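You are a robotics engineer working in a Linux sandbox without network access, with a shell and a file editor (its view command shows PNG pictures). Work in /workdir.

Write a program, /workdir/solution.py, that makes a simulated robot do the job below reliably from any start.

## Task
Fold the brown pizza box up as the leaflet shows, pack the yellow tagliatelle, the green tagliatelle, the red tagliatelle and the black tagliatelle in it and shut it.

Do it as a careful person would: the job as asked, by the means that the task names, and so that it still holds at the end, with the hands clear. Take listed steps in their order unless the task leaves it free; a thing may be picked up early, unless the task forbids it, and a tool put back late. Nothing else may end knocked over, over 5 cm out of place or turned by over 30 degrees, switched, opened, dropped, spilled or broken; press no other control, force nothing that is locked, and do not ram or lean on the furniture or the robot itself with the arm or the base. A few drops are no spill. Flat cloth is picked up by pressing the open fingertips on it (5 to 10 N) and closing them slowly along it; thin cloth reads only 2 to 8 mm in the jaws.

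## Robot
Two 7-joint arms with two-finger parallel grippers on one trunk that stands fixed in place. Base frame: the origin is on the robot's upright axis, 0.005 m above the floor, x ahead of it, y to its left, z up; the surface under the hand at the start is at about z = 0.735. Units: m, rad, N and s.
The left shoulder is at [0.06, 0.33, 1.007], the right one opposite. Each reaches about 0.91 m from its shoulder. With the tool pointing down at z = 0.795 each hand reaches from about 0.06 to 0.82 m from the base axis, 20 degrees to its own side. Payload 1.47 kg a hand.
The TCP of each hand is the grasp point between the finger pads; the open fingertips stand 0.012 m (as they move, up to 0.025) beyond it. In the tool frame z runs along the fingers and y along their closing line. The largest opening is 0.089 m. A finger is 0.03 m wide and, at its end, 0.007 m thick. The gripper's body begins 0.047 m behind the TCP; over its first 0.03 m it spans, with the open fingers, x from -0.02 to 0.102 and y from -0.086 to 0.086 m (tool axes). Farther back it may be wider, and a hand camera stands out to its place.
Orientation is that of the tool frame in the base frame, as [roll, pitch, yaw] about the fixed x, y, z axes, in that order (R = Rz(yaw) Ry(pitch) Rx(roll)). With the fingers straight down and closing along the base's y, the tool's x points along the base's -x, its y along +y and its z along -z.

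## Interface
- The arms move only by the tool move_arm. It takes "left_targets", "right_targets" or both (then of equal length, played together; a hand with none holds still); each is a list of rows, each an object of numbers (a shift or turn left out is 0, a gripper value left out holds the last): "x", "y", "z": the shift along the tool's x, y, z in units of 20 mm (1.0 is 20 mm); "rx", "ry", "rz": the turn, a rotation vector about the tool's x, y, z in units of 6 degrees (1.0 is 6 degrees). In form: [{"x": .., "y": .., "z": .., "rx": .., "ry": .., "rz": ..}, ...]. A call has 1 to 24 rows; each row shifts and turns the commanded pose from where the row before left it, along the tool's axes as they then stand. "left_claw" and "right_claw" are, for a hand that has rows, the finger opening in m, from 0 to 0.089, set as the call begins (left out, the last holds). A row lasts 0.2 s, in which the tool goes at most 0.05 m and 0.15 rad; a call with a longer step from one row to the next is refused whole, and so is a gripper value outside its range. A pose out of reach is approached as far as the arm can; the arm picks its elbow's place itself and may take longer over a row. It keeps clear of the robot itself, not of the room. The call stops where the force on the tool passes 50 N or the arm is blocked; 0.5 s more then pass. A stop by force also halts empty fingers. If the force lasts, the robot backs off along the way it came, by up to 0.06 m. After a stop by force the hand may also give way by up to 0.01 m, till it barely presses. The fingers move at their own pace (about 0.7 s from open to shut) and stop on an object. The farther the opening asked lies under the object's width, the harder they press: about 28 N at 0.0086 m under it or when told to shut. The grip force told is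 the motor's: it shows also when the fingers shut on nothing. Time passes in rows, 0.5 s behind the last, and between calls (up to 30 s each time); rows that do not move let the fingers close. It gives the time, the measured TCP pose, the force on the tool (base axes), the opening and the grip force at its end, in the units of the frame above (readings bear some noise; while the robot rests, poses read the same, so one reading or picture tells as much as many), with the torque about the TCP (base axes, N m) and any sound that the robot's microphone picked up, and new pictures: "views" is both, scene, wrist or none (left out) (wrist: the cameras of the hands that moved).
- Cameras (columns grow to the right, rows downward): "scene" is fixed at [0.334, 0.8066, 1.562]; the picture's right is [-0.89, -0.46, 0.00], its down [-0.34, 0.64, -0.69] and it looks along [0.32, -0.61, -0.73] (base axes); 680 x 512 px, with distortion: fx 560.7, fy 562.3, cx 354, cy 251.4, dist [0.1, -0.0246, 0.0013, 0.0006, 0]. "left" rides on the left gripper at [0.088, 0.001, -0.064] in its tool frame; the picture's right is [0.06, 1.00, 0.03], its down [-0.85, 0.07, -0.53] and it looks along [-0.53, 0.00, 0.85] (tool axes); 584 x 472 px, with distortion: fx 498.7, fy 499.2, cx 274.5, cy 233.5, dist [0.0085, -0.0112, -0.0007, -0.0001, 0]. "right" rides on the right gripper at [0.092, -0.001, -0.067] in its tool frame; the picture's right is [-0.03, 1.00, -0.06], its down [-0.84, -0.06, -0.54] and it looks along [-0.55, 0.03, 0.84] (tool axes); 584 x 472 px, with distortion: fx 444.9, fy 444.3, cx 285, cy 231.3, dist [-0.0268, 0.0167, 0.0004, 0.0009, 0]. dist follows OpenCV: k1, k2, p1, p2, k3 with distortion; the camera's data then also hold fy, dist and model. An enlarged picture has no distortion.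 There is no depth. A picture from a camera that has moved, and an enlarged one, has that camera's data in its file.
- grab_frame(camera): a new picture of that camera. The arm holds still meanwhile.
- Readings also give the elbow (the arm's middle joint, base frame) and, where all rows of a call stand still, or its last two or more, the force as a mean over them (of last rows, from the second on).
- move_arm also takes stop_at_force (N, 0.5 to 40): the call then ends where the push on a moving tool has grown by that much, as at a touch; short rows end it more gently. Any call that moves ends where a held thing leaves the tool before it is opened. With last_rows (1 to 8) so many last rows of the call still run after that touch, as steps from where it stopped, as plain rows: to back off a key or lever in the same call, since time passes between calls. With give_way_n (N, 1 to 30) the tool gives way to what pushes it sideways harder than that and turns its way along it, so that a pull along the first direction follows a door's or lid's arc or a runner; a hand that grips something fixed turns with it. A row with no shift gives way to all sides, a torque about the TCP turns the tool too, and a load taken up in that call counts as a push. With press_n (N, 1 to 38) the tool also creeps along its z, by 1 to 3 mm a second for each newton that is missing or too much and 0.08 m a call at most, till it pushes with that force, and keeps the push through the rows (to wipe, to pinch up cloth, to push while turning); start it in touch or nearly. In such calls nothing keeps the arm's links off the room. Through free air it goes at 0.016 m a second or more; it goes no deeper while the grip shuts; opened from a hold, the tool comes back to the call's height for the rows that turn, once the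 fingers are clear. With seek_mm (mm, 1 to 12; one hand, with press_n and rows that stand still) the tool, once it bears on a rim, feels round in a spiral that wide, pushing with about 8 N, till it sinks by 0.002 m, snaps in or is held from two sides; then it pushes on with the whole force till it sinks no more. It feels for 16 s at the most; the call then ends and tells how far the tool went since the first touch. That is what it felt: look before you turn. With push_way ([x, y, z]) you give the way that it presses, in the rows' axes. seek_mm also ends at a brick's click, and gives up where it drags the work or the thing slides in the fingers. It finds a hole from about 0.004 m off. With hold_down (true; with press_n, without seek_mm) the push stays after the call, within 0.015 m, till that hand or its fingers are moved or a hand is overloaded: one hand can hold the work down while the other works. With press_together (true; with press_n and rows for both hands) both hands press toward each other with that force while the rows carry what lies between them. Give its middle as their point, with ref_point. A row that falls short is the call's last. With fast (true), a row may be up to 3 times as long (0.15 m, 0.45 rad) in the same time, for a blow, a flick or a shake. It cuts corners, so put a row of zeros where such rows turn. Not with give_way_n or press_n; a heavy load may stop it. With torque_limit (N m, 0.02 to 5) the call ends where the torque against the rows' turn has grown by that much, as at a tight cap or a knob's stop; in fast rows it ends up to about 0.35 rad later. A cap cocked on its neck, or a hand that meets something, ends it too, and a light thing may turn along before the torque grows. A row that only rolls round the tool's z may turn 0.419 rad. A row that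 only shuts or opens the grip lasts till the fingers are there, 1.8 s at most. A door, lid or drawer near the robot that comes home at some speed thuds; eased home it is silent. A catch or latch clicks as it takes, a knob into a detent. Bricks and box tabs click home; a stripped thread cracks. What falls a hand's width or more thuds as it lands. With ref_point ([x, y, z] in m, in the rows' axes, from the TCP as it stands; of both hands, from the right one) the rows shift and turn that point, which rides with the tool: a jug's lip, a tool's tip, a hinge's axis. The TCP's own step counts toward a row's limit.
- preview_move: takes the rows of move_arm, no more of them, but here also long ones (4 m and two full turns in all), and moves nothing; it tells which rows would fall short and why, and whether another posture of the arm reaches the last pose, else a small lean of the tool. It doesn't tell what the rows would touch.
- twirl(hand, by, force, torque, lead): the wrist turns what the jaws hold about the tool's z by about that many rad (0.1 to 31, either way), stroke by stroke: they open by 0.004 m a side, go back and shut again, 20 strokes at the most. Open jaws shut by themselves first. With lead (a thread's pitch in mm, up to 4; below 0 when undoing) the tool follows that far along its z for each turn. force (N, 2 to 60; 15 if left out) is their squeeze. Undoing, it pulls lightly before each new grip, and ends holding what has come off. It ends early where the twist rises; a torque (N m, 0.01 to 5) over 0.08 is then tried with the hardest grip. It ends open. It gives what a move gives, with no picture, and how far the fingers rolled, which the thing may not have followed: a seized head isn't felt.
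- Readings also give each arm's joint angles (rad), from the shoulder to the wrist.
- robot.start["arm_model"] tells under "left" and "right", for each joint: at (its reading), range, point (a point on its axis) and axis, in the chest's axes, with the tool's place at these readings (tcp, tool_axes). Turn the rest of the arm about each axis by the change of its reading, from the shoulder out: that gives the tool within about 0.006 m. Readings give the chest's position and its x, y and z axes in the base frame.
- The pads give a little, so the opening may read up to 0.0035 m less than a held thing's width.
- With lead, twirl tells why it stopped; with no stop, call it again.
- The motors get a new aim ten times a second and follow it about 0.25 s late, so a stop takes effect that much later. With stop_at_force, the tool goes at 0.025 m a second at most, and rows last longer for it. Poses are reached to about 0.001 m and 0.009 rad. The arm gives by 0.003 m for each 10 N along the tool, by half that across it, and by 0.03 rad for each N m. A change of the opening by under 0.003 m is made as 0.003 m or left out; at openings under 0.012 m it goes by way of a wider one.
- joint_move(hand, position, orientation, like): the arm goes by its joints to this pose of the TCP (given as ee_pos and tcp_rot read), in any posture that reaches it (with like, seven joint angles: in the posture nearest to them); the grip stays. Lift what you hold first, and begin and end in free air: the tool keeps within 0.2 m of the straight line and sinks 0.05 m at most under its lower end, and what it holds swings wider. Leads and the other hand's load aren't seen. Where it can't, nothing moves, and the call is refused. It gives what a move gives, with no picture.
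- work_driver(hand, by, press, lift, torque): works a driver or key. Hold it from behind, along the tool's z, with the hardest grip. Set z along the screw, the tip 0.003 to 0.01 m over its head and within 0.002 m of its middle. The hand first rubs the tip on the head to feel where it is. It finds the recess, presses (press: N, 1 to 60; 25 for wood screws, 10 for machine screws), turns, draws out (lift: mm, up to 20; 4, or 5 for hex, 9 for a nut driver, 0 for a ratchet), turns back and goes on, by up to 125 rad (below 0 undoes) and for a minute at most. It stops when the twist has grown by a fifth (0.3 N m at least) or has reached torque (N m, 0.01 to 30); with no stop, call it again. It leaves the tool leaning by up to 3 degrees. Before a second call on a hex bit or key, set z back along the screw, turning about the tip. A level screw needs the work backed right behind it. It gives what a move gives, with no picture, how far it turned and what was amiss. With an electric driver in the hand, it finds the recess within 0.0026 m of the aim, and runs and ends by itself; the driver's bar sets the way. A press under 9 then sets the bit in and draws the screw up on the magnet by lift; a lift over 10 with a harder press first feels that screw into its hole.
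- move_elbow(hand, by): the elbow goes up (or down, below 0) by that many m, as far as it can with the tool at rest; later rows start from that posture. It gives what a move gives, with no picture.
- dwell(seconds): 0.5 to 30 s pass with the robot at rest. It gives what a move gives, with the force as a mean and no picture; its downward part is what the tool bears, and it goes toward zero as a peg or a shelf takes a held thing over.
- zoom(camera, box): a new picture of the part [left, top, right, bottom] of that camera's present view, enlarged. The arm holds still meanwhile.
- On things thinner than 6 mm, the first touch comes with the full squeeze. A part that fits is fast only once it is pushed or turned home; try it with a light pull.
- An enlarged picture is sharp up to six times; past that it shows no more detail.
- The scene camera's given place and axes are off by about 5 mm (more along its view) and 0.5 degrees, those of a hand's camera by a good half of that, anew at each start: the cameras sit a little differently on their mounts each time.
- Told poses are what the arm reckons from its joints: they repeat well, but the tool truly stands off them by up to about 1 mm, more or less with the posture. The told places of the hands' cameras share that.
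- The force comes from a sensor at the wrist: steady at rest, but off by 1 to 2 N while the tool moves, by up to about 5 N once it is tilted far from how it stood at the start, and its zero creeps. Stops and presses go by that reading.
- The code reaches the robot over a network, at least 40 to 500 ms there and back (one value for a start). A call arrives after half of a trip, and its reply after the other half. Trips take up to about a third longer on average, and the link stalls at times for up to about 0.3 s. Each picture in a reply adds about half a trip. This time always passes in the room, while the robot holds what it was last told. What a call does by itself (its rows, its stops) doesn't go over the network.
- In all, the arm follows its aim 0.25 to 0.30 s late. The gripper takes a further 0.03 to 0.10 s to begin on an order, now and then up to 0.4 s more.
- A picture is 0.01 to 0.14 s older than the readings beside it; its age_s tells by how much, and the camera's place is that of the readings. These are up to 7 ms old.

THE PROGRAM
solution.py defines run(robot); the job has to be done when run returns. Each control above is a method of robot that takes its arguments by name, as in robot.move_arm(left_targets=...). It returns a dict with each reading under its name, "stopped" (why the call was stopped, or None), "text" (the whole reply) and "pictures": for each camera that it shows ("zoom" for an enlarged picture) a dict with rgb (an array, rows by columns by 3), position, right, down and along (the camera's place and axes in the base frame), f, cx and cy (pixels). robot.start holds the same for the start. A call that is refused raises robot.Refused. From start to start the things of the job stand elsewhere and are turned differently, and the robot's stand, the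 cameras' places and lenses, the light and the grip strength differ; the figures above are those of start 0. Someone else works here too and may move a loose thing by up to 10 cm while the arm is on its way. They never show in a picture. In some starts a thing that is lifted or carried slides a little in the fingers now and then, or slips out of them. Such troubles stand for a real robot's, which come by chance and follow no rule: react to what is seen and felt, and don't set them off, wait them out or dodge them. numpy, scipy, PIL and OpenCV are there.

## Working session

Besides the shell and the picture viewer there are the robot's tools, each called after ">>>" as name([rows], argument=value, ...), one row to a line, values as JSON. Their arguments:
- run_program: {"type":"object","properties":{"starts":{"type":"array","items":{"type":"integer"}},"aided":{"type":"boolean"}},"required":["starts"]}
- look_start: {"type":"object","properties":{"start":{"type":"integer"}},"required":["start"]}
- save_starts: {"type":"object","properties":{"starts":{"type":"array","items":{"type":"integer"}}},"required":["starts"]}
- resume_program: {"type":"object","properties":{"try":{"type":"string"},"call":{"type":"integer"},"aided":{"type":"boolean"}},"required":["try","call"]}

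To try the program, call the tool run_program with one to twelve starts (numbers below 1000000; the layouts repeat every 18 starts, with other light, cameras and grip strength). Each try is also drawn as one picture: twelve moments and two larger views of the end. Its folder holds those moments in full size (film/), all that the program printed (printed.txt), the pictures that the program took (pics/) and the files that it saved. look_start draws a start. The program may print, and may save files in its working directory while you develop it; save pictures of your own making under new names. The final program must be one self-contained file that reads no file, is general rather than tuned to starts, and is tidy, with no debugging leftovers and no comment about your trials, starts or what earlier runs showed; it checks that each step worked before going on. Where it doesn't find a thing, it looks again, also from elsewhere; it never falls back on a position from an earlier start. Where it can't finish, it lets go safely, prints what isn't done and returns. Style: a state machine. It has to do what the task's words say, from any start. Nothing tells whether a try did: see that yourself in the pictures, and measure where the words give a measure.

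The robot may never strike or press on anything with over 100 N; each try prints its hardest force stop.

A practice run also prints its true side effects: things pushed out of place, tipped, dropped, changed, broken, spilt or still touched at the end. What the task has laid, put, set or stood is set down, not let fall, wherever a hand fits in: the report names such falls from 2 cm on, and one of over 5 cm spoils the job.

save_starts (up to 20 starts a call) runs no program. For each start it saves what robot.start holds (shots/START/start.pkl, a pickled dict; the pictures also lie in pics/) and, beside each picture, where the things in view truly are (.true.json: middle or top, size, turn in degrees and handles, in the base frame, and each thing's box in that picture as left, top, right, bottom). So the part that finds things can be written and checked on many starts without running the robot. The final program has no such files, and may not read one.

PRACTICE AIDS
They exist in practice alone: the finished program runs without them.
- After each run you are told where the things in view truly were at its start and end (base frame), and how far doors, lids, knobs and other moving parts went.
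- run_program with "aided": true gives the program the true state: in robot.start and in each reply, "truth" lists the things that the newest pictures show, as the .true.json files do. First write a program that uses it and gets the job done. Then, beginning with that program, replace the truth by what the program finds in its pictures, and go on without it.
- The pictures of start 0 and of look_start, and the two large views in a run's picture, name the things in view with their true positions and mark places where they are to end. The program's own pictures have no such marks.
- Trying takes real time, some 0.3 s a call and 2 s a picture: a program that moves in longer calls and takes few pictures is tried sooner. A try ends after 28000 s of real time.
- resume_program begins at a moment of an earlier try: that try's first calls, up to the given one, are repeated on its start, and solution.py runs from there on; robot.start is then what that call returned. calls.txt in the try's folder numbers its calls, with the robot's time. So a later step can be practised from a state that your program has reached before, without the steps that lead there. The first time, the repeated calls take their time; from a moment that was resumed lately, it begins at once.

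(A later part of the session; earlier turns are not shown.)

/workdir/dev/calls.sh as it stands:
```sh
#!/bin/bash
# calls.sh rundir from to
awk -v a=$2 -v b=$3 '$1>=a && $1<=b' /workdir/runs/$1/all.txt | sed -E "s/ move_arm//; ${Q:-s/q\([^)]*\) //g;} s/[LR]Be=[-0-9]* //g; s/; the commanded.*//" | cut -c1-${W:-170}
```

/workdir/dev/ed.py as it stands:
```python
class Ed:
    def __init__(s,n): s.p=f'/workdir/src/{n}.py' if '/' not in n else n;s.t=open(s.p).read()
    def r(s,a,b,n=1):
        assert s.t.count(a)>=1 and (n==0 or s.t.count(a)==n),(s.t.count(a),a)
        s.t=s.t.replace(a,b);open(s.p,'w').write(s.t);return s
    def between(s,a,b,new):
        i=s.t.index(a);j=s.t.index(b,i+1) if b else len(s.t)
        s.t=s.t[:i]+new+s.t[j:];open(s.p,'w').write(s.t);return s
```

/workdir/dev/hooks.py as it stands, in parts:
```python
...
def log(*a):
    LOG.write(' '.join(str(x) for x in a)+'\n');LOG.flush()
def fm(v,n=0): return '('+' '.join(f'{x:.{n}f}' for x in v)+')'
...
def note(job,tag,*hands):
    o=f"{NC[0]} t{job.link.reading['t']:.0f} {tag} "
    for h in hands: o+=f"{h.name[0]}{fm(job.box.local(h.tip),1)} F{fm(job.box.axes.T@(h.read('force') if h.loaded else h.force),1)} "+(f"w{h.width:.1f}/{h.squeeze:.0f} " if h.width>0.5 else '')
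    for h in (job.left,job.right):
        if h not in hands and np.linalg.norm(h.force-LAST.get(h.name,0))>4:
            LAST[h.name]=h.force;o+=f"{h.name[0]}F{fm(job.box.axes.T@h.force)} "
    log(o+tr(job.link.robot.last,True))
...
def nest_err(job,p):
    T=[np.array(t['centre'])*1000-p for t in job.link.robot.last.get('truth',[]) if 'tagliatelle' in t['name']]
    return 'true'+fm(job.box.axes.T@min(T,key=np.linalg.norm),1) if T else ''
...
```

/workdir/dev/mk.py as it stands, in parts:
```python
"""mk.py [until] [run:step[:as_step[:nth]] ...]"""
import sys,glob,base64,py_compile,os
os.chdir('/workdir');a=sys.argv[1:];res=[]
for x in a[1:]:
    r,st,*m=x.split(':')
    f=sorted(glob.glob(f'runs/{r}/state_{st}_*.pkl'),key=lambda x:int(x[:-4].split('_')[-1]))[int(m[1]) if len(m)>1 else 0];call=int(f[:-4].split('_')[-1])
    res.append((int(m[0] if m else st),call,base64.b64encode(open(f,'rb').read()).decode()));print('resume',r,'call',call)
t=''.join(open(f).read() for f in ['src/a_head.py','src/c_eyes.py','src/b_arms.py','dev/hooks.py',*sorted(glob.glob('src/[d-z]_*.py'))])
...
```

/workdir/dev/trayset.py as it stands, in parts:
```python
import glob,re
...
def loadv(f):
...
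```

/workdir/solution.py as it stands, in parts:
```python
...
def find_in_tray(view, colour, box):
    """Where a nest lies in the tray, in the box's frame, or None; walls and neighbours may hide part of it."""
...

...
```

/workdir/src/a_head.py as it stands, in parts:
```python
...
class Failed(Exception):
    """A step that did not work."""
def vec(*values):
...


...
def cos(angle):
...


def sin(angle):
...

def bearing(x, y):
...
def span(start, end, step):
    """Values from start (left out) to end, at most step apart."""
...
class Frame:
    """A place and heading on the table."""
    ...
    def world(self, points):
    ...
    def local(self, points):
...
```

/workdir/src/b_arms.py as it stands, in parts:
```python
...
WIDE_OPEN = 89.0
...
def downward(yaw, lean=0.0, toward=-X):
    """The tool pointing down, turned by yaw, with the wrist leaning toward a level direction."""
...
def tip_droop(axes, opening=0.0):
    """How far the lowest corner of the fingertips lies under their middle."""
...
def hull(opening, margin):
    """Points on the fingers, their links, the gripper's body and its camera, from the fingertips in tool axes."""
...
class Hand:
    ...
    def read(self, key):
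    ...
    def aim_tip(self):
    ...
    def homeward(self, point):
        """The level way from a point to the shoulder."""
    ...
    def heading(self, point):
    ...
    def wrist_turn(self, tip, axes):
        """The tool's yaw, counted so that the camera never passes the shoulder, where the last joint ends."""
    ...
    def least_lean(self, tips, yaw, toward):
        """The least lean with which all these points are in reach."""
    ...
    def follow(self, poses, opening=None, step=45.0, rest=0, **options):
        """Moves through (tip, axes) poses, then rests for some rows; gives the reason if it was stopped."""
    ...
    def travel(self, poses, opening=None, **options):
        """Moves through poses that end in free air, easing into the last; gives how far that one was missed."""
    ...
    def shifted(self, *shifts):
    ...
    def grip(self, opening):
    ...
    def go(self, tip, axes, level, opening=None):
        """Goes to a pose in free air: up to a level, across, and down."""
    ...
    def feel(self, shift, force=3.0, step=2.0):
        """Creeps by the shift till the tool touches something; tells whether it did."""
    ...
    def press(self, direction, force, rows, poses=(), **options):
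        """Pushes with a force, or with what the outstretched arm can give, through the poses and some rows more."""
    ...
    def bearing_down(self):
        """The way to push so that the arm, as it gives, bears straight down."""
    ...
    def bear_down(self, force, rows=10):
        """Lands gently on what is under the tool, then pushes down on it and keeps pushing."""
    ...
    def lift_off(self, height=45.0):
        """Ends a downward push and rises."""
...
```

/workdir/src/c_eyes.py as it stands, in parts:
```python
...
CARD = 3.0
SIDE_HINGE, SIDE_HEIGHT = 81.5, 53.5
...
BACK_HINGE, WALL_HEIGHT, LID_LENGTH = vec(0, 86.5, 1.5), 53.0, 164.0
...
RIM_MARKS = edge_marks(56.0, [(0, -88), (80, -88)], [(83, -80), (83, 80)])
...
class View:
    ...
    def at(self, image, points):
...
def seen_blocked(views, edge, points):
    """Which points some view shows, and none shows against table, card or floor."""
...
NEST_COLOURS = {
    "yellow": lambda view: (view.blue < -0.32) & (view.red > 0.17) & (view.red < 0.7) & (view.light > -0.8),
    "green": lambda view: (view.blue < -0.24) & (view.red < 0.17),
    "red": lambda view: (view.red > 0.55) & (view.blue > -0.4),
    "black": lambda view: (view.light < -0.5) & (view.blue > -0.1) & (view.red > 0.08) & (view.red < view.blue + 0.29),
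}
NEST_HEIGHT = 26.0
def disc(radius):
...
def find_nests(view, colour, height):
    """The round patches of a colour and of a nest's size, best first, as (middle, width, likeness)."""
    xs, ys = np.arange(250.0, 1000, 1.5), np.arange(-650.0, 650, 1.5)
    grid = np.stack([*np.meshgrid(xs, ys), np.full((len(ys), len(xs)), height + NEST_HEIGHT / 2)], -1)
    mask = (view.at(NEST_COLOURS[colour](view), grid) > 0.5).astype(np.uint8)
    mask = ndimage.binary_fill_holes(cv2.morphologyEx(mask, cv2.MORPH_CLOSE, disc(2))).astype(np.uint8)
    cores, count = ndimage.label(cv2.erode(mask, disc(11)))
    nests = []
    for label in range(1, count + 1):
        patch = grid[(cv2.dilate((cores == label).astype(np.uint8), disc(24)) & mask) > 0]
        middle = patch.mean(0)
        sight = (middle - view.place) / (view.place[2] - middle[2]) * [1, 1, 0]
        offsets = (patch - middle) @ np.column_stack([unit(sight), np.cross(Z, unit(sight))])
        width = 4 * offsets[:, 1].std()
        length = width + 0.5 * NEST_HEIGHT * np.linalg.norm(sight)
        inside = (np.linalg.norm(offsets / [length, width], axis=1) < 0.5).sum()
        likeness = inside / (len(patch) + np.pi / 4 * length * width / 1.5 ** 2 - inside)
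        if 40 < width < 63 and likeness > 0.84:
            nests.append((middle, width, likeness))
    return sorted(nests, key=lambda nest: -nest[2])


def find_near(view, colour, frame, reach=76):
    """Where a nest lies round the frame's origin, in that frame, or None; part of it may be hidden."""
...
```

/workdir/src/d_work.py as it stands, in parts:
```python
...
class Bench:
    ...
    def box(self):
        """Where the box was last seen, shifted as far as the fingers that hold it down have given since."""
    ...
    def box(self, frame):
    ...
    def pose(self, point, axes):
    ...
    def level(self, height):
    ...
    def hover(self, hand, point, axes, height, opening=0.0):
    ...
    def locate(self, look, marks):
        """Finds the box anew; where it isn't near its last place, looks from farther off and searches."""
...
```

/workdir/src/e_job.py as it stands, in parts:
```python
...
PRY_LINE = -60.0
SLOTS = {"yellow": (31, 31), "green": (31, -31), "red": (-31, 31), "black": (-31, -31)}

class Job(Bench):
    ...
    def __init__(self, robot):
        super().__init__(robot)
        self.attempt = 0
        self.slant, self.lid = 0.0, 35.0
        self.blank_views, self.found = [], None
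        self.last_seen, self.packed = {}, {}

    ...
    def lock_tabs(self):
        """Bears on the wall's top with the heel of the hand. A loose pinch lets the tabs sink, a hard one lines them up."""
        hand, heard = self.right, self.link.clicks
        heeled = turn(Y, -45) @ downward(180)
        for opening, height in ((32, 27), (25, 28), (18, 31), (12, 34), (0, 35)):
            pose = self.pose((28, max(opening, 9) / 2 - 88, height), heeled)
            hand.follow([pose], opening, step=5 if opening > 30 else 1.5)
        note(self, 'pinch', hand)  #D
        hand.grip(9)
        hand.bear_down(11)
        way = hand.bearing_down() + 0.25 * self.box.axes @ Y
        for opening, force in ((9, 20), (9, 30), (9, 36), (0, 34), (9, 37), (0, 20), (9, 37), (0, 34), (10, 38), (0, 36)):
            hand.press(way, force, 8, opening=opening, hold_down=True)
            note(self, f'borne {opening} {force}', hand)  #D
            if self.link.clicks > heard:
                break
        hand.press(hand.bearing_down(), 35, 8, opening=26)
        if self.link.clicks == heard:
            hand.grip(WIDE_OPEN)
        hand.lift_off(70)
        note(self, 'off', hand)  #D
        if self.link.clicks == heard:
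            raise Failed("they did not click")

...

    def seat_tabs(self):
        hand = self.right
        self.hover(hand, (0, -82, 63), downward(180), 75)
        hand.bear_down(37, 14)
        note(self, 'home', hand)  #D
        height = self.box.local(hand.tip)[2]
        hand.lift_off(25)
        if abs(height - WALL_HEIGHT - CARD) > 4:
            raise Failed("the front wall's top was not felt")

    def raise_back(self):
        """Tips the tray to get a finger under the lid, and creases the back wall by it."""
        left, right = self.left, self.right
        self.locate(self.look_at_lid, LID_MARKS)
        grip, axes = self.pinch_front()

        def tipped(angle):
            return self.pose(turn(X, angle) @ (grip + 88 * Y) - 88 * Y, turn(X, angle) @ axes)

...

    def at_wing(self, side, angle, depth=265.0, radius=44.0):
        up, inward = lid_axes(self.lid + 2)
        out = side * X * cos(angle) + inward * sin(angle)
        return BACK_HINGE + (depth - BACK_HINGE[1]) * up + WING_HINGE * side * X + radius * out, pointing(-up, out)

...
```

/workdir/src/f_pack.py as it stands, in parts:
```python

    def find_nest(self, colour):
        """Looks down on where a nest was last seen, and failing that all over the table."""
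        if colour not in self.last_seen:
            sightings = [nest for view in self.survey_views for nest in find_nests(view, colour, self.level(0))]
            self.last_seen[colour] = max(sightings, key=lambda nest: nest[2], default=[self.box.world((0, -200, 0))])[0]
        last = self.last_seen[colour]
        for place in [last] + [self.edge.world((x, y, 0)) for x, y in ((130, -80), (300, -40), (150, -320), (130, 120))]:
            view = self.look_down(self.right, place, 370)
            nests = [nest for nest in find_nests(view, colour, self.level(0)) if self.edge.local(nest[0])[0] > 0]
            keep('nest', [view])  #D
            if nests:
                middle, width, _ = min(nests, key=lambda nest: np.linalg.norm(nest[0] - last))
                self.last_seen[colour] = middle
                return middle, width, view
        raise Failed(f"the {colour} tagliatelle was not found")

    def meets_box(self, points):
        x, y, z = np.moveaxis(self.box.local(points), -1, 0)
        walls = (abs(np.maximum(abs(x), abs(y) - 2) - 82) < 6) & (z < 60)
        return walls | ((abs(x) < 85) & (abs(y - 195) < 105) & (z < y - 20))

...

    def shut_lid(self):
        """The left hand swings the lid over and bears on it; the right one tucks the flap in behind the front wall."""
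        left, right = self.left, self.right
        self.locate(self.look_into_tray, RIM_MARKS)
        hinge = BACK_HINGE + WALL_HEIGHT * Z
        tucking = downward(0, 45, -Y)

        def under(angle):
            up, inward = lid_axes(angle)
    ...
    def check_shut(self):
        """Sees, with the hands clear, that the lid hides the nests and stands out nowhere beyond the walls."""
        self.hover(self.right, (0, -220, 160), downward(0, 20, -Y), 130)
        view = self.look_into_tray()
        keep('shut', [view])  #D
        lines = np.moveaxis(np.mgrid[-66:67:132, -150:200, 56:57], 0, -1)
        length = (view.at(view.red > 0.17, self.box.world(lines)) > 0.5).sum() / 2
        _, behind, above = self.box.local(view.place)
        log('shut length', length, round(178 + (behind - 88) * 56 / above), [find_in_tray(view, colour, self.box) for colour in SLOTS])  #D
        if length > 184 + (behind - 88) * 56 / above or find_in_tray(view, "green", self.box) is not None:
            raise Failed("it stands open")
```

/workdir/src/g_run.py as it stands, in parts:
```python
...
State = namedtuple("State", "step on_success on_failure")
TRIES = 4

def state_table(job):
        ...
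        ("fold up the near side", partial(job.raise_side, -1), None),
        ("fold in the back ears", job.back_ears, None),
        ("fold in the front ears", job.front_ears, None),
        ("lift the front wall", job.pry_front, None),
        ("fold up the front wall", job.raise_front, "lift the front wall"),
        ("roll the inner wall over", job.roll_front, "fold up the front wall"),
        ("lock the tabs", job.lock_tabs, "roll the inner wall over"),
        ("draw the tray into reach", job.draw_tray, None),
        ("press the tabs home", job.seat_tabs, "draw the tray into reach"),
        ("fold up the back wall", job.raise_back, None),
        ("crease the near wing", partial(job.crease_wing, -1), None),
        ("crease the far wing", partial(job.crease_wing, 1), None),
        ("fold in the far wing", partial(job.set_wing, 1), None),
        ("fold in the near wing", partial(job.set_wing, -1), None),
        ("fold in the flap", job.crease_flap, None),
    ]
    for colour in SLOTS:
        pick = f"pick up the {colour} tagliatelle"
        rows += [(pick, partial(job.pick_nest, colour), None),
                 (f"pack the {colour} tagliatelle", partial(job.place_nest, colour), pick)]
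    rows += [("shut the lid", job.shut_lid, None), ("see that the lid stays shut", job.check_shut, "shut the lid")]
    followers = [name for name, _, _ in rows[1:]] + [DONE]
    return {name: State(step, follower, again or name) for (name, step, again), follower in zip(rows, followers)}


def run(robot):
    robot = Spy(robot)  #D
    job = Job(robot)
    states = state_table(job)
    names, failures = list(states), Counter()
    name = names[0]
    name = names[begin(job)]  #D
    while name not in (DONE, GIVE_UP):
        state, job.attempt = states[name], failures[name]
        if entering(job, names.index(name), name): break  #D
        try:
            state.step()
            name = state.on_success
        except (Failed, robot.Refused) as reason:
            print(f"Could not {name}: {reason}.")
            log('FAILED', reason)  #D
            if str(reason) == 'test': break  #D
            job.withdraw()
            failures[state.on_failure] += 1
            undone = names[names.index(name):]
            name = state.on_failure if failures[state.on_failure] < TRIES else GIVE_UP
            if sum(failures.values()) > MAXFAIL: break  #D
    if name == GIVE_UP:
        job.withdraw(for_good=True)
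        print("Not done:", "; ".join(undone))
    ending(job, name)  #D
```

```bash
cd /workdir && python3 - <<'E'
exec(open('/workdir/dev/ed.py').read())
e=Ed('c_eyes')
e.r('''    """The round patches of a colour and of a nest's size, best first, as (middle, width, likeness)."""''','''    """The round, grooved patches of a colour and of a nest's size, best first, as (middle, width, likeness)."""''')
e.r('''    nests = []
''','''    grooves = cv2.morphologyEx(view.at(view.light, grid), cv2.MORPH_BLACKHAT, disc(2))
    nests = []
''')
e.r('''likeness > 0.84:''','''likeness > 0.84 and grooves[cores == label].mean() > 0.022:''')
e=Ed('e_job')
e.r('''SLOTS = {"yellow": (31, 31), "green": (31, -31), "red": (-31, 31), "black": (-31, -31)}''','''CORNERS = ((31, 31), (31, -31), (-31, 31), (-31, -31))''')
e.r('''hand.press(hand.bearing_down(), 35, 8, opening=26)''','''hand.press(way, 37, 8, opening=26)''')
i=e.t.index('    def seat_tabs');j=e.t.index('    def raise_back');e.r(e.t[i:j],'')
e.r('''    def at_wing(''','''    def seat_tabs(self):
        hand = self.right
        self.hover(hand, (0, -190, 110), downward(180), 75)
        self.locate(self.look_into_tray, RIM_MARKS)
        self.hover(hand, (0, -83, 63), downward(180), 75)
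        hand.bear_down(11, 6)
        hand.press(hand.bearing_down() + 0.2 * self.box.axes @ Y, 37, 14, hold_down=True)
        note(self, 'home', hand)  #D
        height = self.box.local(hand.tip)[2]
        hand.lift_off(25)
        self.hover(hand, (0, -190, 110), downward(180), 75)
        if abs(height - WALL_HEIGHT - CARD) > 4:
            raise Failed("the front wall's top was not felt")

    def at_wing(''')
e=Ed('f_pack')
e.r('''                self.last_seen[colour] = middle
                return middle, width, view
''','''                self.last_seen[colour] = middle
                if np.linalg.norm(middle - place) > 70 and not centred:
                    return self.find_nest(colour, centred=True)
                return middle, width, view
''').r('def find_nest(self, colour):','def find_nest(self, colour, centred=False):')
e.between('''    def meets_box''','''    def shut_lid''','''    def in_tray(self, point):
        return abs(self.box.local(point)[:2]).max() < SIDE_HINGE

    def meets_box(self, points):
        x, y, z = np.moveaxis(self.box.local(points), -1, 0)
        walls = (abs(np.maximum(abs(x), abs(y) - 2) - 82) < 6) & (z < 60)
        return walls | ((abs(x) < 85) & (abs(y - 195) < 105) & (z < y - 20))

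    def plan_grasp(self, middle, opening, view):
        """The pose round a nest that leans least and keeps clearest of its neighbours, the box and taller things."""
        hand = self.right
        neighbours = [nest[0] for colour in NEST_COLOURS for nest in find_nests(view, colour, self.level(0))
                      if np.linalg.norm(nest[0] - middle) > 20]
        options = []
        for swing in range(-120, 121, 10):
            yaw = bearing(*hand.homeward(middle)[:2]) + swing
            toward = vec(cos(yaw), sin(yaw), 0)
            lean = hand.least_lean([middle, middle + 70 * Z], yaw, toward)
            axes = downward(yaw, lean, toward)
            tip = vec(*middle[:2], self.level(8 + CARD * self.in_tray(middle) + tip_droop(axes)))
            cost = lean + abs(swing) / 40 + (1000 if lean > 46 else 0)
            for margin, weight in ((1, 12), (6, 3), (14, 1)):
                points = tip + hull(opening, margin) @ axes.T
                known = self.meets_box(points) + sum(np.linalg.norm(points - nest, axis=1) < 29 for nest in neighbours)
                unknown = np.where(points[:, 2] < self.level(35), seen_blocked([view], self.edge, points),
                                   seen_blocked([view, *self.survey_views], self.edge, points))
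                cost += weight * (2 * known.sum() + (0 if self.in_tray(middle) else unknown.sum()))
            options.append((cost, tip, axes))
        log('grasp', fm(middle), ' '.join(f'{o[0]:.0f}' for o in options))  #D
        return min(options, key=lambda option: option[0])[1:]

    def pick_nest(self, colour):
        hand = self.right
        self.packed.pop(colour, None)
        middle, width, view = self.find_nest(colour)
        tip, axes = self.plan_grasp(middle, width + 14, view)
        hand.go(tip + 72 * Z, axes, self.level(230), width + 14)
        offset = find_near(hand.view(), colour, Frame((*middle[:2], self.level(0)), 0.0), 44)
        log('near', offset, nest_err(self, middle), round(width))  #D
        if offset is None or np.linalg.norm(offset) > 10:
            raise Failed("it is no longer where it was seen")
        if hand.feel(-72 * Z, 4.0, 3.0) and hand.tip[2] > tip[2] + 6:
            raise Failed("the fingers did not get round it")
        for opening in np.arange(width - 1, 35, -3.1):
            hand.grip(opening)
            if hand.squeeze > 3:
                hand.carrying = True
                note(self, f'grip {opening:.1f} {float(hand.read("grasp_force")):.0f}N', hand)  #D
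                return
        raise Failed("it is not in the jaws")

    def room(self, place):
        """How far a place in the tray is from the middles of the nests that lie there, as far as that matters."""
        return min([64] + [np.linalg.norm(place - other) for other in self.packed.values() if other is not place])

    def corner_places(self):
        """The roomiest place near each corner of the tray."""
        shifts = [vec(x, y) for x in range(-6, 7, 2) for y in range(-6, 7, 2)]
        return [corner + max(shifts, key=lambda shift: self.room(corner + shift) - 0.3 * np.linalg.norm(shift))
                for corner in CORNERS]

    def carry(self, colour, poses, step=25.0, **options):
        hand = self.right
        hand.follow(poses, step=step, **options)
        self.last_seen[colour] = vec(*hand.tip[:2], self.level(NEST_HEIGHT / 2))
        if hand.squeeze < 1:
            raise Failed("it slipped from the jaws")

    def place_nest(self, colour):
        """Carries the nest in the jaws just over the wall and sets it down in a free corner."""
        hand = self.right
        if self.in_tray(hand.tip):
            self.carry(colour, hand.shifted(66 * Z) + [(self.box.world((0, -150, 76)), hand.aim_axes)])
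        self.locate(self.look_into_tray, RIM_MARKS)
        tip = self.box.world((*max(self.corner_places(), key=lambda place: min(58, self.room(place))), 76))
        now, home = hand.wrist_turn(hand.aim_tip, hand.aim_axes), hand.homeward(tip)
        yaw = min((self.box.yaw + yaw for yaw in range(45, 360, 90)),
                  key=lambda yaw: abs(hand.wrist_turn(tip, downward(yaw)) - now) + 40 * cos(yaw - hand.heading(tip)))
        axes = downward(yaw, hand.least_lean([tip, tip - 70 * Z], yaw, home), home)
        droop = 28 * np.linalg.norm(axes[2] - hand.aim_axes[2])
        self.carry(colour, [(vec(*hand.aim_tip[:2], tip[2] + droop), hand.aim_axes), (tip + droop * Z, axes)])
        self.carry(colour, [(tip - 74 * Z, axes)], 3.0, stop_at_force=3.0)
        note(self, f'down {fm(self.box.local(tip)[:2])}', hand)  #D
        hand.carrying = False
        hand.grip(hand.width + 9)
        hand.travel(hand.shifted(70 * Z), step=20)

    def check_nest(self, colour):
        """Sees that the nest lies beside the others, clear of the lid's wings and flap, and leaves room for the rest."""
        hand = self.right
        self.hover(hand, (-20, -210, 150), downward(hand.wrist_turn(hand.tip, hand.axes) - self.box.yaw), 150, WIDE_OPEN)
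        view = self.locate(self.look_into_tray, RIM_MARKS)
        places = {name: find_near(view, name, self.box) for name in (*self.packed, colour)}
        place = places[colour]
        log('placed', place, '' if place is None else nest_err(self, self.box.world((*place, 0))))  #D
        if place is None:
            raise Failed("it is not there")
        self.packed.update({name: place for name, place in places.items() if place is not None})
        self.last_seen[colour] = self.box.world((*place, NEST_HEIGHT / 2))
        slack = 3 * max(0, self.attempt - 1)
        free = sum(self.room(corner) > 55 - slack for corner in self.corner_places())
        if (abs(place - (0, 4)) > vec(49, 51) + slack).any() or self.room(place) < 45 - slack:
            raise Failed("it lies against a wall or on another one")
        if free < len(NEST_COLOURS) - len(self.packed):
            raise Failed("it leaves no room for the others")

''')
e.r("[find_in_tray(view, colour, self.box) for colour in SLOTS]","[find_near(view, colour, self.box) for colour in NEST_COLOURS]").r('find_in_tray(view, "green"','find_near(view, "green"')
e=Ed('g_run')
e.r('''        ("press the tabs home", job.seat_tabs, "draw the tray into reach"),
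        ("fold up the back wall", job.raise_back, None),
''','''        ("fold up the back wall", job.raise_back, None),
        ("press the tabs home", job.seat_tabs, None),
''')
e.between('''    for colour in SLOTS:''','''    rows += [("shut the lid"''','''    for colour in NEST_COLOURS:
        pick, check = f"pick up the {colour} tagliatelle", f"see the {colour} tagliatelle lie well in the box"
        rows += [(pick, partial(job.pick_nest, colour), check),
                 (f"set the {colour} tagliatelle in the box", partial(job.place_nest, colour), check),
                 (check, partial(job.check_nest, colour), pick)]
''')
e.r('TRIES = 4','TRIES = 5').r("undone = names[names.index(name):]","undone = names[min(names.index(name), names.index(state.on_failure)):]")
E
sed -i 's/step=8)/step=8)/' src/f_pack.py; python3 dev/nesttest.py | tail -n +5 | tr '\n' ';'; echo; ls runs/057_start15/state_2* runs/057_start10/state_{9,10,11}_*
```

```text
132 [0.85962552 0.87833834 0.89012023 0.89460742 0.89593128] [3.35906759 3.44097026 3.62291106 4.60688602 5.382588  ];052_start0 y2 g1 r1 b1;052_start11 y1 g1 r0 b1;052_start2 y3 g1 r1 b1;052_start4 y1 g1 r3 b0;053_start10 y1 g1 r1 b1;053_start13 y1 g3 r1 b1;053_start3 y1 g1 r2 b1;053_start5 y2 g1 r2 b1;053_start6 y1 g2 r2 b2;053_start8 y1 g1 r1 b1;057_start1 y2 g2 r1 b1;057_start10 y1 g1 r1 b1;057_start12 y2 g1 r1 b1;057_start14 y1 g0 r3 b1;057_start15 y1 g1 r1 b1;057_start16 y2 g1 r2 b1;057_start17 y1 g2 r2 b1;057_start9 y2 g1 r2 b1;
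runs/057_start10/state_10_130.pkl
runs/057_start10/state_11_139.pkl
runs/057_start10/state_9_118.pkl
runs/057_start15/state_20_237.pkl
runs/057_start15/state_20_250.pkl
runs/057_start15/state_20_259.pkl
runs/057_start15/state_20_275.pkl
runs/057_start15/state_21_246.pkl
runs/057_start15/state_21_267.pkl
runs/057_start15/state_2_27.pkl
```

```bash
cd /workdir && MF=6 python3 dev/mk.py 99 057_start15:20:23:1
```

```text
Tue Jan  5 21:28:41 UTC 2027
resume 057_start15 call 250
```

>>> resume_program(try="057_start15", call=250, aided=true)

```text
start 15: the program ran to its end; ended at 715 s after 69 calls; force stops 0; side effects: nest green was dropped, not set down; tagliatelle was let fall 7 cm into its place; picture: runs/058_start15/film.png
truly, at the start (base frame, m): brown pizza box middle [0.525, 0.303, 0.739], turned 6.0 degrees; tagliatelle middle [0.514, -0.179, 0.751], turned 105.0 degrees; brown pizza box inside top [0.525, 0.305, 0.74], turned 6.0 degrees; tagliatelle middle [0.712, -0.034, 0.751], turned 175.0 degrees; tagliatelle middle [0.561, -0.047, 0.751], turned -130.0 degrees; tagliatelle middle [0.445, -0.035, 0.751], turned -174.0 degrees; brown pizza box left side middle [0.418, 0.291, 0.739], turned to -0.0 degrees (shut 90.0, open 0.0); brown pizza box left front ear middle [0.43, 0.179, 0.739], turned to -0.0 degrees (shut 90.0, open 0.0); brown pizza box left back ear middle [0.406, 0.403, 0.739], turned to 0.0 degrees (shut 90.0, open 0.0); brown pizza box front wall middle [0.538, 0.19, 0.739], turned to -0.0 degrees (shut 90.0, open 0.0); brown pizza box wall top middle [0.541, 0.161, 0.739], turned to -0.0 degrees (shut 90.0, open 0.0); brown pizza box back wall middle [0.513, 0.415, 0.739], turned to -0.0 degrees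 (shut 90.0, open 0.0); brown pizza box inner wall middle [0.544, 0.131, 0.739], turned to -0.0 degrees (shut 90.0, open 0.0); yellow salt vial middle [0.69, -0.13, 0.792], turned 119.0 degrees; brown pizza box left lid wing middle [0.404, 0.516, 0.739], turned to 0.0 degrees (shut 90.0, open 0.0); brown pizza box right side middle [0.633, 0.315, 0.739], turned to -0.0 degrees (shut 90.0, open 0.0)
truly, at the end (base frame, m): brown pizza box middle [0.459, 0.125, 0.739], turned 3.0 degrees; brown pizza box wall top middle [0.464, 0.041, 0.792], turned to 86.3 degrees (shut 90.0, open 0.0); brown pizza box front wall middle [0.464, 0.038, 0.766], turned to 89.5 degrees (shut 90.0, open 0.0); brown pizza box inner wall middle [0.463, 0.045, 0.766], turned to 93.0 degrees (shut 90.0, open 0.0); brown pizza box lid flap middle [0.463, 0.05, 0.768], turned to 86.9 degrees (shut 90.0, open 0.0); brown pizza box left front ear middle [0.411, 0.039, 0.766], turned to 89.6 degrees (shut 90.0, open 0.0); yellow salt vial middle [0.69, -0.13, 0.792], turned 119.0 degrees; brown pizza box lid middle [0.459, 0.132, 0.791], turned to 92.9 degrees (shut 90.0, open 0.0); brown pizza box left lid wing middle [0.383, 0.125, 0.77], turned to 91.5 degrees (shut 90.0, open 0.0); brown pizza box right lid wing middle [0.536, 0.133, 0.77], turned to 90.4 degrees (shut 90.0, open 0.0); brown pizza box left side middle [0.378, 0.121, 0.766], turned to 89.4 degrees (shut 90.0, open 0.0); brown pizza box right side middle [0.541, 0.129, 0.766], turned to 89.4 degrees (shut 90.0, open 0.0); chilli oil bottle middle [0.728, -0.222, 0.838], turned -25.0 degrees; brown pizza box back wall middle [0.455, 0.212, 0.766], turned to 87.7 degrees (shut 90.0, open 0.0)
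truly, parts that move: brown pizza box left side turns from 90 (shut) to 0 (open) degrees: -0 at the start, -0 to 162 on the way, 89.4 at the end; brown pizza box left front ear turns from 90 (shut) to 0 (open) degrees: -0 at the start, -78.8 to 162.7 on the way, 89.6 at the end; brown pizza box left back ear turns from 90 (shut) to 0 (open) degrees: 0 at the start, -78.9 to 167.3 on the way, 89.5 at the end; brown pizza box front wall turns from 90 (shut) to 0 (open) degrees: -0 at the start, -0 to 91.5 on the way, 89.5 at the end; brown pizza box wall top turns from 90 (shut) to 0 (open) degrees: -0 at the start, -0.1 to 89.4 on the way, 86.3 at the end; brown pizza box back wall turns from 90 (shut) to 0 (open) degrees: -0 at the start, -0 to 90.5 on the way, 87.7 at the end; brown pizza box inner wall turns from 90 (shut) to 0 (open) degrees: -0 at the start, -0 to 123.7 on the way, 93 at the end; brown pizza box left lid wing turns from 90 (shut) to 0 (open) degrees: 0 at the start, 0 to 172 on the way, 91.5 at the end
```

```bash
cd /workdir && cut -c1-150 $(ls -d runs/* | tail -1)/log.txt | grep -v "^==" | head -24
```

```text
253 locate err(-0.1 -1.1)0.5 moved (-0 0) 0.0 sup26 c0.99
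placed [ 44.09375    -21.27083333] true(-0.0 0.2 16.6)
grasp (561 -47 750) 19 20 18 18 18 46 36 33 34 17 16 31 16 15 16 17 17 17 16 14 31 30 30 19 20
near [-0.5840708  -1.16814159] true(0.2 0.1 0.6) 56
263 t597 grip 51.8 24N r(93.2 -181.3 3.5) F(-0.2 -0.3 0.4) w51.1/24 err(-0.1 -1.1)0.5 F=90 I=93 LFe=90 Ls=89 RBe=90 RFe=90 Rs=89 T=86 
   ! 264 stopped in row 1 (right hand): the held thing left the tool; the commanded pose is now the measured one
266 locate err(-0.3 -1.6)0.5 moved (0 0) 0.0 sup26 c1.00
268 t610 down (-35 31) r(-35.3 30.6 5.6) F(-0.6 -0.6 0.2) w52.6/1 B=33 LBe=87 
273 locate err(-0.2 -1.4)0.5 moved (-0 -0) 0.0 sup26 c0.99
placed [-35.41322314  32.67768595] true(0.6 -1.5 16.6)
grasp (445 -34 750) 23 35 24 2 2 4 18 5 9 6 6 14 2 1 0 6 1 16 14 14 3 14 18 5 5
near [ 0.28703704 -0.75925926] true(-0.3 -0.9 0.6) 55
280 t635 grip 50.6 3N r(-21.1 -162.8 4.9) F(-0.6 -1.0 1.0) w51.9/3 
282 locate err(-0.2 -1.3)0.5 moved (0 -0) -0.0 sup26 c0.97
284 t646 down (-31 -31) r(-30.3 -31.3 7.9) F(-0.6 -0.3 0.2) w51.9/3 
289 locate err(-0.2 -1.3)0.5 moved (-0 0) -0.0 sup26 c1.00
placed [-30.21428571 -31.23469388] true(-0.3 0.2 16.6)
291 locate err(-0.2 -1.3)0.5 moved (0 -0) 0.0 sup26 c1.00
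297 t673 upright l(0.1 104.7 203.4) F(0.3 0.9 0.0) r(0.1 -95.6 39.7) F(-1.1 -0.5 -0.6) Lw=92 Lid=6 Fl=55 Rw=90 
298 t677 down l(-0.3 78.0 93.3) F(0.8 2.5 1.8) r(0.0 -96.3 39.8) F(-1.7 -2.5 -0.1) B=90 Lid=13 
299 t679 145 l(0.6 58.7 76.0) F(0.6 1.9 3.8) r(-0.1 -95.7 40.5) F(-1.1 -1.3 2.1) err(-0.3 -3.3)0.5 LBe=90 Lid=51 
301 t683 158 l(0.2 52.6 66.6) F(0.1 1.2 4.1) Lid=70 
302 t684 158 l(0.2 53.2 68.4) F(-0.3 1.4 2.1) Lid=66 
304 t688 flap l(0.3 53.1 68.3) F(-0.0 1.7 0.9) r(-0.2 -85.3 93.6) F(-1.7 -2.7 0.7) Lid=68 Fl=80 
```

```bash
cd /workdir; W=130 dev/calls.sh 058_start15 260 268 | sed -E 's/ (F|I|B|T|Lid|Fl|Lw|Rw|Ls|Rs|LFe|RFe)=[-0-9]+//g'
cp src/f_pack.py /tmp/f_pack_ok.py; python3 - <<'E'
exec(open('/workdir/dev/ed.py').read())
e=Ed('f_pack')
e.r('''        if hand.feel(-72 * Z, 4.0, 3.0) and''','''        for z in (26, 23, 20, 17, 13, 8):
            hand.travel([(vec(*tip[:2], self.level(z + 3)), axes)], 66)
            hand.follow([], 44, rest=4)
            note(self, f'probe {z}', hand)
            hand.grip(66)
        hand.travel([(vec(*tip[:2], self.level(50)), axes)], 66)
        hand.travel([(vec(*tip[:2], self.level(40)), axes)], 0)
        hand.feel(-30 * Z, 2.0, 1.0)
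        note(self, 'top', hand)
        hand.press(-Z, 4, 6)
        hand.press(-Z, 4, 2, hand.shifted(*(k * X for k in range(2, 31, 2))))
        note(self, 'dragged ' + nest_err(self, middle), hand)
        raise Failed('test')
        if hand.feel(-72 * Z, 4.0, 3.0) and''')
E
MF=6 python3 dev/mk.py 99 057_start15:20:24:1; cp /tmp/f_pack_ok.py src/f_pack.py
```

```text
260 grab_frame tNone box(459 128 739)3 taken
261 t594.0 r[24] (560 -48 763) F(-0.1 -0.4 0.1) w70 box(459 128 739)3 
262 t595.4 r[1] (560 -48 763) F(-0.2 -0.4 0.1) w55 box(459 128 739)3 
263 t597.0 r[1] (560 -48 763) F(-0.7 -0.9 3.1) w51 box(459 128 739)3 
264 t597.9 l[3] (423 283 1131) F(0.0 0.1 0.3) w89 box(459 128 739)3 stopped in row 1 (rig
265 t599.2 l[2] (423 282 1131) F(0.1 0.1 0.5) w89 box(459 128 739)3 
266 grab_frame tNone box(459 128 739)3 taken
267 t603.4 r[13] (424 158 836) F(-0.3 -0.8 -0.4) w53 box(459 128 739)3 
268 t609.5 r[24] (423 159 765) F(-0.6 -0.6 0.2) w53 box(459 128 739)3 stopped in row
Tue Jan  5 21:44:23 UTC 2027
resume 057_start15 call 250
```

>>> resume_program(try="057_start15", call=250, aided=true)

```text
start 15: the program ran to its end; ended at 625 s after 31 calls; force stops 0; side effects: nest red is still touched; nest green was dropped, not set down; tagliatelle was let fall 7 cm into its place; picture: runs/059_start15/film.png
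truly, at the start (base frame, m): brown pizza box middle [0.525, 0.303, 0.739], turned 6.0 degrees; tagliatelle middle [0.514, -0.179, 0.751], turned 105.0 degrees; brown pizza box inside top [0.525, 0.305, 0.74], turned 6.0 degrees; tagliatelle middle [0.712, -0.034, 0.751], turned 175.0 degrees; tagliatelle middle [0.561, -0.047, 0.751], turned -130.0 degrees; tagliatelle middle [0.445, -0.035, 0.751], turned -174.0 degrees; brown pizza box left side middle [0.418, 0.291, 0.739], turned to -0.0 degrees (shut 90.0, open 0.0); brown pizza box left front ear middle [0.43, 0.179, 0.739], turned to -0.0 degrees (shut 90.0, open 0.0); brown pizza box left back ear middle [0.406, 0.403, 0.739], turned to 0.0 degrees (shut 90.0, open 0.0); brown pizza box front wall middle [0.538, 0.19, 0.739], turned to -0.0 degrees (shut 90.0, open 0.0); brown pizza box wall top middle [0.541, 0.161, 0.739], turned to -0.0 degrees (shut 90.0, open 0.0); brown pizza box back wall middle [0.513, 0.415, 0.739], turned to -0.0 degrees (shut 90.0, open 0.0); brown pizza box inner wall middle [0.544, 0.131, 0.739], turned to -0.0 degrees (shut 90.0, open 0.0); yellow salt vial middle [0.69, -0.13, 0.792], turned 119.0 degrees; brown pizza box left lid wing middle [0.404, 0.516, 0.739], turned to 0.0 degrees (shut 90.0, open 0.0); brown pizza box right side middle [0.633, 0.315, 0.739], turned to -0.0 degrees (shut 90.0, open 0.0)
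truly, at the end (base frame, m): brown pizza box middle [0.459, 0.128, 0.739], turned 3.0 degrees; tagliatelle middle [0.488, 0.164, 0.754], turned 132.0 degrees; brown pizza box inside top [0.459, 0.13, 0.74], turned 3.0 degrees; tagliatelle middle [0.504, 0.11, 0.754], turned -172.0 degrees; tagliatelle middle [0.592, -0.046, 0.75], turned -125.0 degrees; tagliatelle middle [0.445, -0.035, 0.751], turned -174.0 degrees; yellow salt vial middle [0.69, -0.13, 0.792], turned 119.0 degrees; brown pizza box front wall middle [0.463, 0.041, 0.766], turned to 89.5 degrees (shut 90.0, open 0.0); brown pizza box wall top middle [0.463, 0.044, 0.792], turned to 86.4 degrees (shut 90.0, open 0.0); brown pizza box inner wall middle [0.463, 0.048, 0.766], turned to 92.8 degrees (shut 90.0, open 0.0); brown pizza box right side middle [0.541, 0.132, 0.766], turned to 89.2 degrees (shut 90.0, open 0.0); brown pizza box left front ear middle [0.41, 0.042, 0.766], turned to 89.6 degrees (shut 90.0, open 0.0); chilli oil bottle middle [0.728, -0.222, 0.838], turned -25.0 degrees; brown pizza box right back ear middle [0.508, 0.213, 0.766], turned to 90.2 degrees (shut 90.0, open 0.0); brown pizza box left side middle [0.377, 0.124, 0.766], turned to 89.2 degrees (shut 90.0, open 0.0); brown pizza box left lid wing middle [0.374, 0.315, 0.832], turned to 91.5 degrees (shut 90.0, open 0.0)
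truly, parts that move: brown pizza box left side turns from 90 (shut) to 0 (open) degrees: -0 at the start, -0 to 89.2 on the way, 89.2 at the end; brown pizza box left front ear turns from 90 (shut) to 0 (open) degrees: -0 at the start, -0 to 89.6 on the way, 89.6 at the end; brown pizza box left back ear turns from 90 (shut) to 0 (open) degrees: 0 at the start, 0 to 87.3 on the way, 87.3 at the end; brown pizza box front wall turns from 90 (shut) to 0 (open) degrees: -0 at the start, -0 to 89.5 on the way, 89.5 at the end; brown pizza box wall top turns from 90 (shut) to 0 (open) degrees: -0 at the start, -0 to 86.4 on the way, 86.4 at the end; brown pizza box back wall turns from 90 (shut) to 0 (open) degrees: -0 at the start, -0 to 33.2 on the way, 33.2 at the end; brown pizza box inner wall turns from 90 (shut) to 0 (open) degrees: -0 at the start, -0 to 92.8 on the way, 92.8 at the end; brown pizza box left lid wing turns from 90 (shut) to 0 (open) degrees: 0 at the start, 0 to 91.5 on the way, 91.5 at the end
Could not pick up the red tagliatelle: test.
```

```bash
cd /workdir && cut -c1-120 $(ls -d runs/* | tail -1)/log.txt | grep -v "^==\|left the tool" | head -24
```

```text
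grasp (561 -47 750) 19 20 18 18 18 46 36 34 35 18 16 31 15 15 16 17 17 17 16 17 31 33 30 19 20
near [-0.43946188 -0.21524664] true(0.1 0.3 0.6) 56
258 t585 probe 26 r(94.1 -180.5 25.6) F(0.0 -0.4 0.5) w44.1/0 err(-0.3 -1.1)0.5 F=90 I=93 LFe=90 Ls=89 RBe=90 RFe=90 Rs=
261 t590 probe 23 r(94.3 -180.5 23.6) F(0.0 -0.5 1.6) w46.0/4 
264 t594 probe 20 r(95.4 -180.3 22.5) F(-0.5 -1.0 3.3) w46.8/8 
267 t600 probe 17 r(94.0 -180.5 17.9) F(-0.5 -0.6 1.6) w50.3/16 
270 t605 probe 13 r(94.2 -181.3 13.2) F(-0.6 -0.3 0.4) w50.3/17 
273 t609 probe 8 r(94.5 -181.1 8.6) F(-0.7 -0.5 0.5) w50.3/17 
277 t618 top r(94.4 -180.2 26.3) F(-0.3 -0.5 0.3) 
279 t624 dragged true(31.1 -0.0 -0.4) r(123.4 -181.0 25.7) F(-2.0 -0.1 4.1) 
FAILED test
END pick up the red tagliatelle real46 box(459 128 739)3 F=90 I=93 LFe=90 Ls=89 RBe=90 RFe=90 Rs=89 T=86 
```

```bash
cd /workdir; python3 - <<'E'
exec(open('/workdir/dev/ed.py').read())
e=Ed('f_pack')
e.r('''    def pick_nest(self, colour):
        hand = self.right
        self.packed.pop(colour, None)
''','''    def draw_clear(self, place):
        """Draws a nest in the tray by its top to a free corner, where the fingers get round it."""
        left, right = self.left, self.right
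        goal = max(self.corner_places(), key=lambda corner: min(58, self.room(corner)) - 0.01 * np.linalg.norm(corner - place))
        self.hover(left, (-np.copysign(SIDE_HINGE, place[0] + goal[0]), 66, 68), downward(270, 25, Y), 190)
        left.bear_down(11)
        axes = downward(0, 15, -Y)
        self.hover(right, (*place, 70), axes, 150)
        if right.feel(-50 * Z):
            right.press(-Z, 4, 4)
            right.press(-Z, 4, 2, right.shifted(*(k * self.box.axes @ (*goal - place, 0) for k in span(0, 1, 1 / 20))))
        note(self, f'drawn {fm(place)} {fm(goal)} ' + nest_err(self, self.box.world((*goal, 0))), left, right)  #D
        right.lift_off(70)
        left.lift_off(70)
        self.locate(self.look_into_tray, RIM_MARKS)

    def pick_nest(self, colour):
        hand = self.right
        if colour in self.packed:
            self.draw_clear(self.packed.pop(colour))
''')
e.r('''        left.lift_off(70)
        self.locate(self.look_into_tray, RIM_MARKS)
''','''        left.lift_off(70)
        self.inspect_tray()
''')
e.r('''    def in_tray(self''','''    def inspect_tray(self):
        """Takes the right hand out of the way and finds the tray anew."""
        hand = self.right
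        self.hover(hand, (-20, -210, 150), downward(hand.wrist_turn(hand.tip, hand.axes) - self.box.yaw), 150, WIDE_OPEN)
        return self.locate(self.look_into_tray, RIM_MARKS)

    def in_tray(self''')
e.r('''room for the rest."""
        hand = self.right
        self.hover(hand, (-20, -210, 150), downward(hand.wrist_turn(hand.tip, hand.axes) - self.box.yaw), 150, WIDE_OPEN)
        view = self.locate(self.look_into_tray, RIM_MARKS)
''','''room for the rest."""
        view = self.inspect_tray()
''')
e.r('''            hand.grip(opening)
            if hand.squeeze > 3:
''','''            if hand.grip(opening) > opening + 1.8 and hand.squeeze > 3:
''')
e.r('''        if self.in_tray(hand.tip):
            self.carry(colour, hand.shifted(66 * Z) + [(self.box.world((0, -150, 76)), hand.aim_axes)])
        self.locate(self.look_into_tray, RIM_MARKS)
''','''        if not self.in_tray(hand.tip):
            self.locate(self.look_into_tray, RIM_MARKS)
''')
e.r('''        hand.carrying = False
        hand.grip(hand.width + 9)
''','''        hand.carrying, self.set_down = False, colour
        hand.grip(hand.width + 9)
''')
e.r('''                hand.carrying = True
''','''                hand.carrying, self.set_down = True, None
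''')
e.r('''        slack = 3 * max(0, self.attempt - 1)
''','''        if self.set_down != colour and self.attempt < 4:
            raise Failed("it fell in and has to be set down")
        slack = 3 * max(0, self.attempt - 1)
''')
Ed('e_job').r("self.last_seen, self.packed = {}, {}","self.last_seen, self.packed, self.set_down = {}, {}, None")
E
MF=6 python3 dev/mk.py 24 057_start15:20:23:1
```

```text
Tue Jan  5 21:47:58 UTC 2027
resume 057_start15 call 250
```

>>> resume_program(try="057_start15", call=250, aided=true)

```text
start 15: the program ran to its end; ended at 648 s after 35 calls; force stops 0; side effects: none; picture: runs/060_start15/film.png
truly, at the start (base frame, m): brown pizza box middle [0.525, 0.303, 0.739], turned 6.0 degrees; tagliatelle middle [0.514, -0.179, 0.751], turned 105.0 degrees; brown pizza box inside top [0.525, 0.305, 0.74], turned 6.0 degrees; tagliatelle middle [0.712, -0.034, 0.751], turned 175.0 degrees; tagliatelle middle [0.561, -0.047, 0.751], turned -130.0 degrees; tagliatelle middle [0.445, -0.035, 0.751], turned -174.0 degrees; brown pizza box left side middle [0.418, 0.291, 0.739], turned to -0.0 degrees (shut 90.0, open 0.0); brown pizza box left front ear middle [0.43, 0.179, 0.739], turned to -0.0 degrees (shut 90.0, open 0.0); brown pizza box left back ear middle [0.406, 0.403, 0.739], turned to 0.0 degrees (shut 90.0, open 0.0); brown pizza box front wall middle [0.538, 0.19, 0.739], turned to -0.0 degrees (shut 90.0, open 0.0); brown pizza box wall top middle [0.541, 0.161, 0.739], turned to -0.0 degrees (shut 90.0, open 0.0); brown pizza box back wall middle [0.513, 0.415, 0.739], turned to -0.0 degrees (shut 90.0, open 0.0); brown pizza box inner wall middle [0.544, 0.131, 0.739], turned to -0.0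 degrees (shut 90.0, open 0.0); yellow salt vial middle [0.69, -0.13, 0.792], turned 119.0 degrees; brown pizza box left lid wing middle [0.404, 0.516, 0.739], turned to 0.0 degrees (shut 90.0, open 0.0); brown pizza box right side middle [0.633, 0.315, 0.739], turned to -0.0 degrees (shut 90.0, open 0.0)
truly, at the end (base frame, m): brown pizza box middle [0.459, 0.128, 0.739], turned 2.0 degrees; tagliatelle middle [0.488, 0.164, 0.754], turned 132.0 degrees; brown pizza box inside top [0.459, 0.13, 0.74], turned 2.0 degrees; tagliatelle middle [0.491, 0.1, 0.754], turned 179.0 degrees; tagliatelle middle [0.561, -0.047, 0.751], turned -130.0 degrees; tagliatelle middle [0.445, -0.035, 0.751], turned -174.0 degrees; brown pizza box wall top middle [0.463, 0.044, 0.792], turned to 86.4 degrees (shut 90.0, open 0.0); brown pizza box front wall middle [0.463, 0.041, 0.766], turned to 89.5 degrees (shut 90.0, open 0.0); brown pizza box left front ear middle [0.411, 0.042, 0.765], turned to 89.6 degrees (shut 90.0, open 0.0); brown pizza box inner wall middle [0.462, 0.048, 0.766], turned to 92.8 degrees (shut 90.0, open 0.0); brown pizza box right front ear middle [0.515, 0.047, 0.766], turned to 89.6 degrees (shut 90.0, open 0.0); brown pizza box left side middle [0.378, 0.124, 0.766], turned to 90.3 degrees (shut 90.0, open 0.0); brown pizza box right side middle [0.541, 0.131, 0.766], turned to 89.2 degrees (shut 90.0, open 0.0); yellow salt vial middle [0.69, -0.13, 0.792], turned 119.0 degrees; brown pizza box left lid wing middle [0.374, 0.328, 0.816], turned to 90.1 degrees (shut 90.0, open 0.0); chilli oil bottle middle [0.728, -0.222, 0.838], turned -25.0 degrees
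truly, parts that move: brown pizza box left side turns from 90 (shut) to 0 (open) degrees: -0 at the start, -0 to 90.3 on the way, 90.3 at the end; brown pizza box left front ear turns from 90 (shut) to 0 (open) degrees: -0 at the start, -0 to 89.6 on the way, 89.6 at the end; brown pizza box left back ear turns from 90 (shut) to 0 (open) degrees: 0 at the start, 0 to 87.3 on the way, 87.3 at the end; brown pizza box front wall turns from 90 (shut) to 0 (open) degrees: -0 at the start, -0 to 89.5 on the way, 89.5 at the end; brown pizza box wall top turns from 90 (shut) to 0 (open) degrees: -0 at the start, -0 to 86.4 on the way, 86.4 at the end; brown pizza box back wall turns from 90 (shut) to 0 (open) degrees: -0 at the start, -0 to 33.2 on the way, 25.7 at the end; brown pizza box inner wall turns from 90 (shut) to 0 (open) degrees: -0 at the start, -0 to 92.8 on the way, 92.8 at the end; brown pizza box left lid wing turns from 90 (shut) to 0 (open) degrees: 0 at the start, 0 to 91.5 on the way, 90.1 at the end
Could not see the green tagliatelle lie well in the box: it fell in and has to be set down.
```

```bash
cd /workdir && cut -c1-170 $(ls -d runs/* | tail -1)/log.txt | grep -v "^==" | head -30
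```

```text
253 locate err(-0.1 -1.5)0.5 moved (-0 0) 0.0 sup26 c1.00
placed [ 44.03108808 -21.22279793] true(0.0 -0.2 16.6)
FAILED it fell in and has to be set down
261 t601 drawn (44 -21) (31 -31) true(1.7 1.1 15.6) l(-82.2 67.6 59.7) F(-1.6 1.0 14.1) r(32.7 -30.7 30.1) F(0.9 0.3 3.4) err(-0.1 -1.5)0.5 B=26 F=90 I=93 LBe=87 LFe=90 L
266 locate err(-0.7 -1.1)-0.4 moved (1 -0) -0.1 sup26 c1.00
grasp (492 101 750) 187 197 172 170 222 274 366 435 533 415 362 278 234 150 186 189 185 161 186 196 172 170 222 275 367
near [-1.50222222 -1.92      ] true(-0.0 0.0 3.6) 55
276 t631 grip 47.9 10N r(31.4 -29.1 8.8) F(-0.9 -1.1 2.1) w51.5/10 err(-0.7 -1.1)-0.4 
278 t639 down (31 -31) r(30.6 -30.7 8.8) F(-0.0 -0.4 0.3) w51.5/10 
283 locate err(-0.8 -1.5)-0.4 moved (0 0) -0.0 sup26 c1.00
placed [ 30.36453202 -30.16748768] true(-0.3 -0.7 16.6)
END pick up the red tagliatelle real94 box(459 128 739)2 F=90 I=93 LFe=90 Lw=90 Ls=90 Fl=55 RFe=90 Rs=89 T=86 
```

```bash
cd /workdir; python3 - <<'E'
exec(open('/workdir/dev/ed.py').read())
e=Ed('f_pack')
e.between('''        goal = max(self.corner_places()''','''        note(self, f'drawn''','''        goal = max(self.corner_places(),
                   key=lambda corner: min(58, self.room(corner)) - 0.01 * np.linalg.norm(corner - place))

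        def leaning(y):
            return downward(180, np.interp(y, [-30, 30], [5, 35]), -Y)

        self.hover(left, (-SIDE_HINGE, 66, 62), downward(270), 190)
        left.bear_down(11)
        self.hover(right, (*place, 70), leaning(place[1]), 110)
        if right.feel(-50 * Z):
            right.press(-Z, 4, 4)
            height = self.box.local(right.aim_tip)[2]
            right.press(-Z, 4, 2, [self.pose((x, y, height), leaning(y)) for x, y in np.linspace(place, goal, 20)])
''')
E
MF=8 python3 dev/mk.py
```

```text
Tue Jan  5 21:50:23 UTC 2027
```

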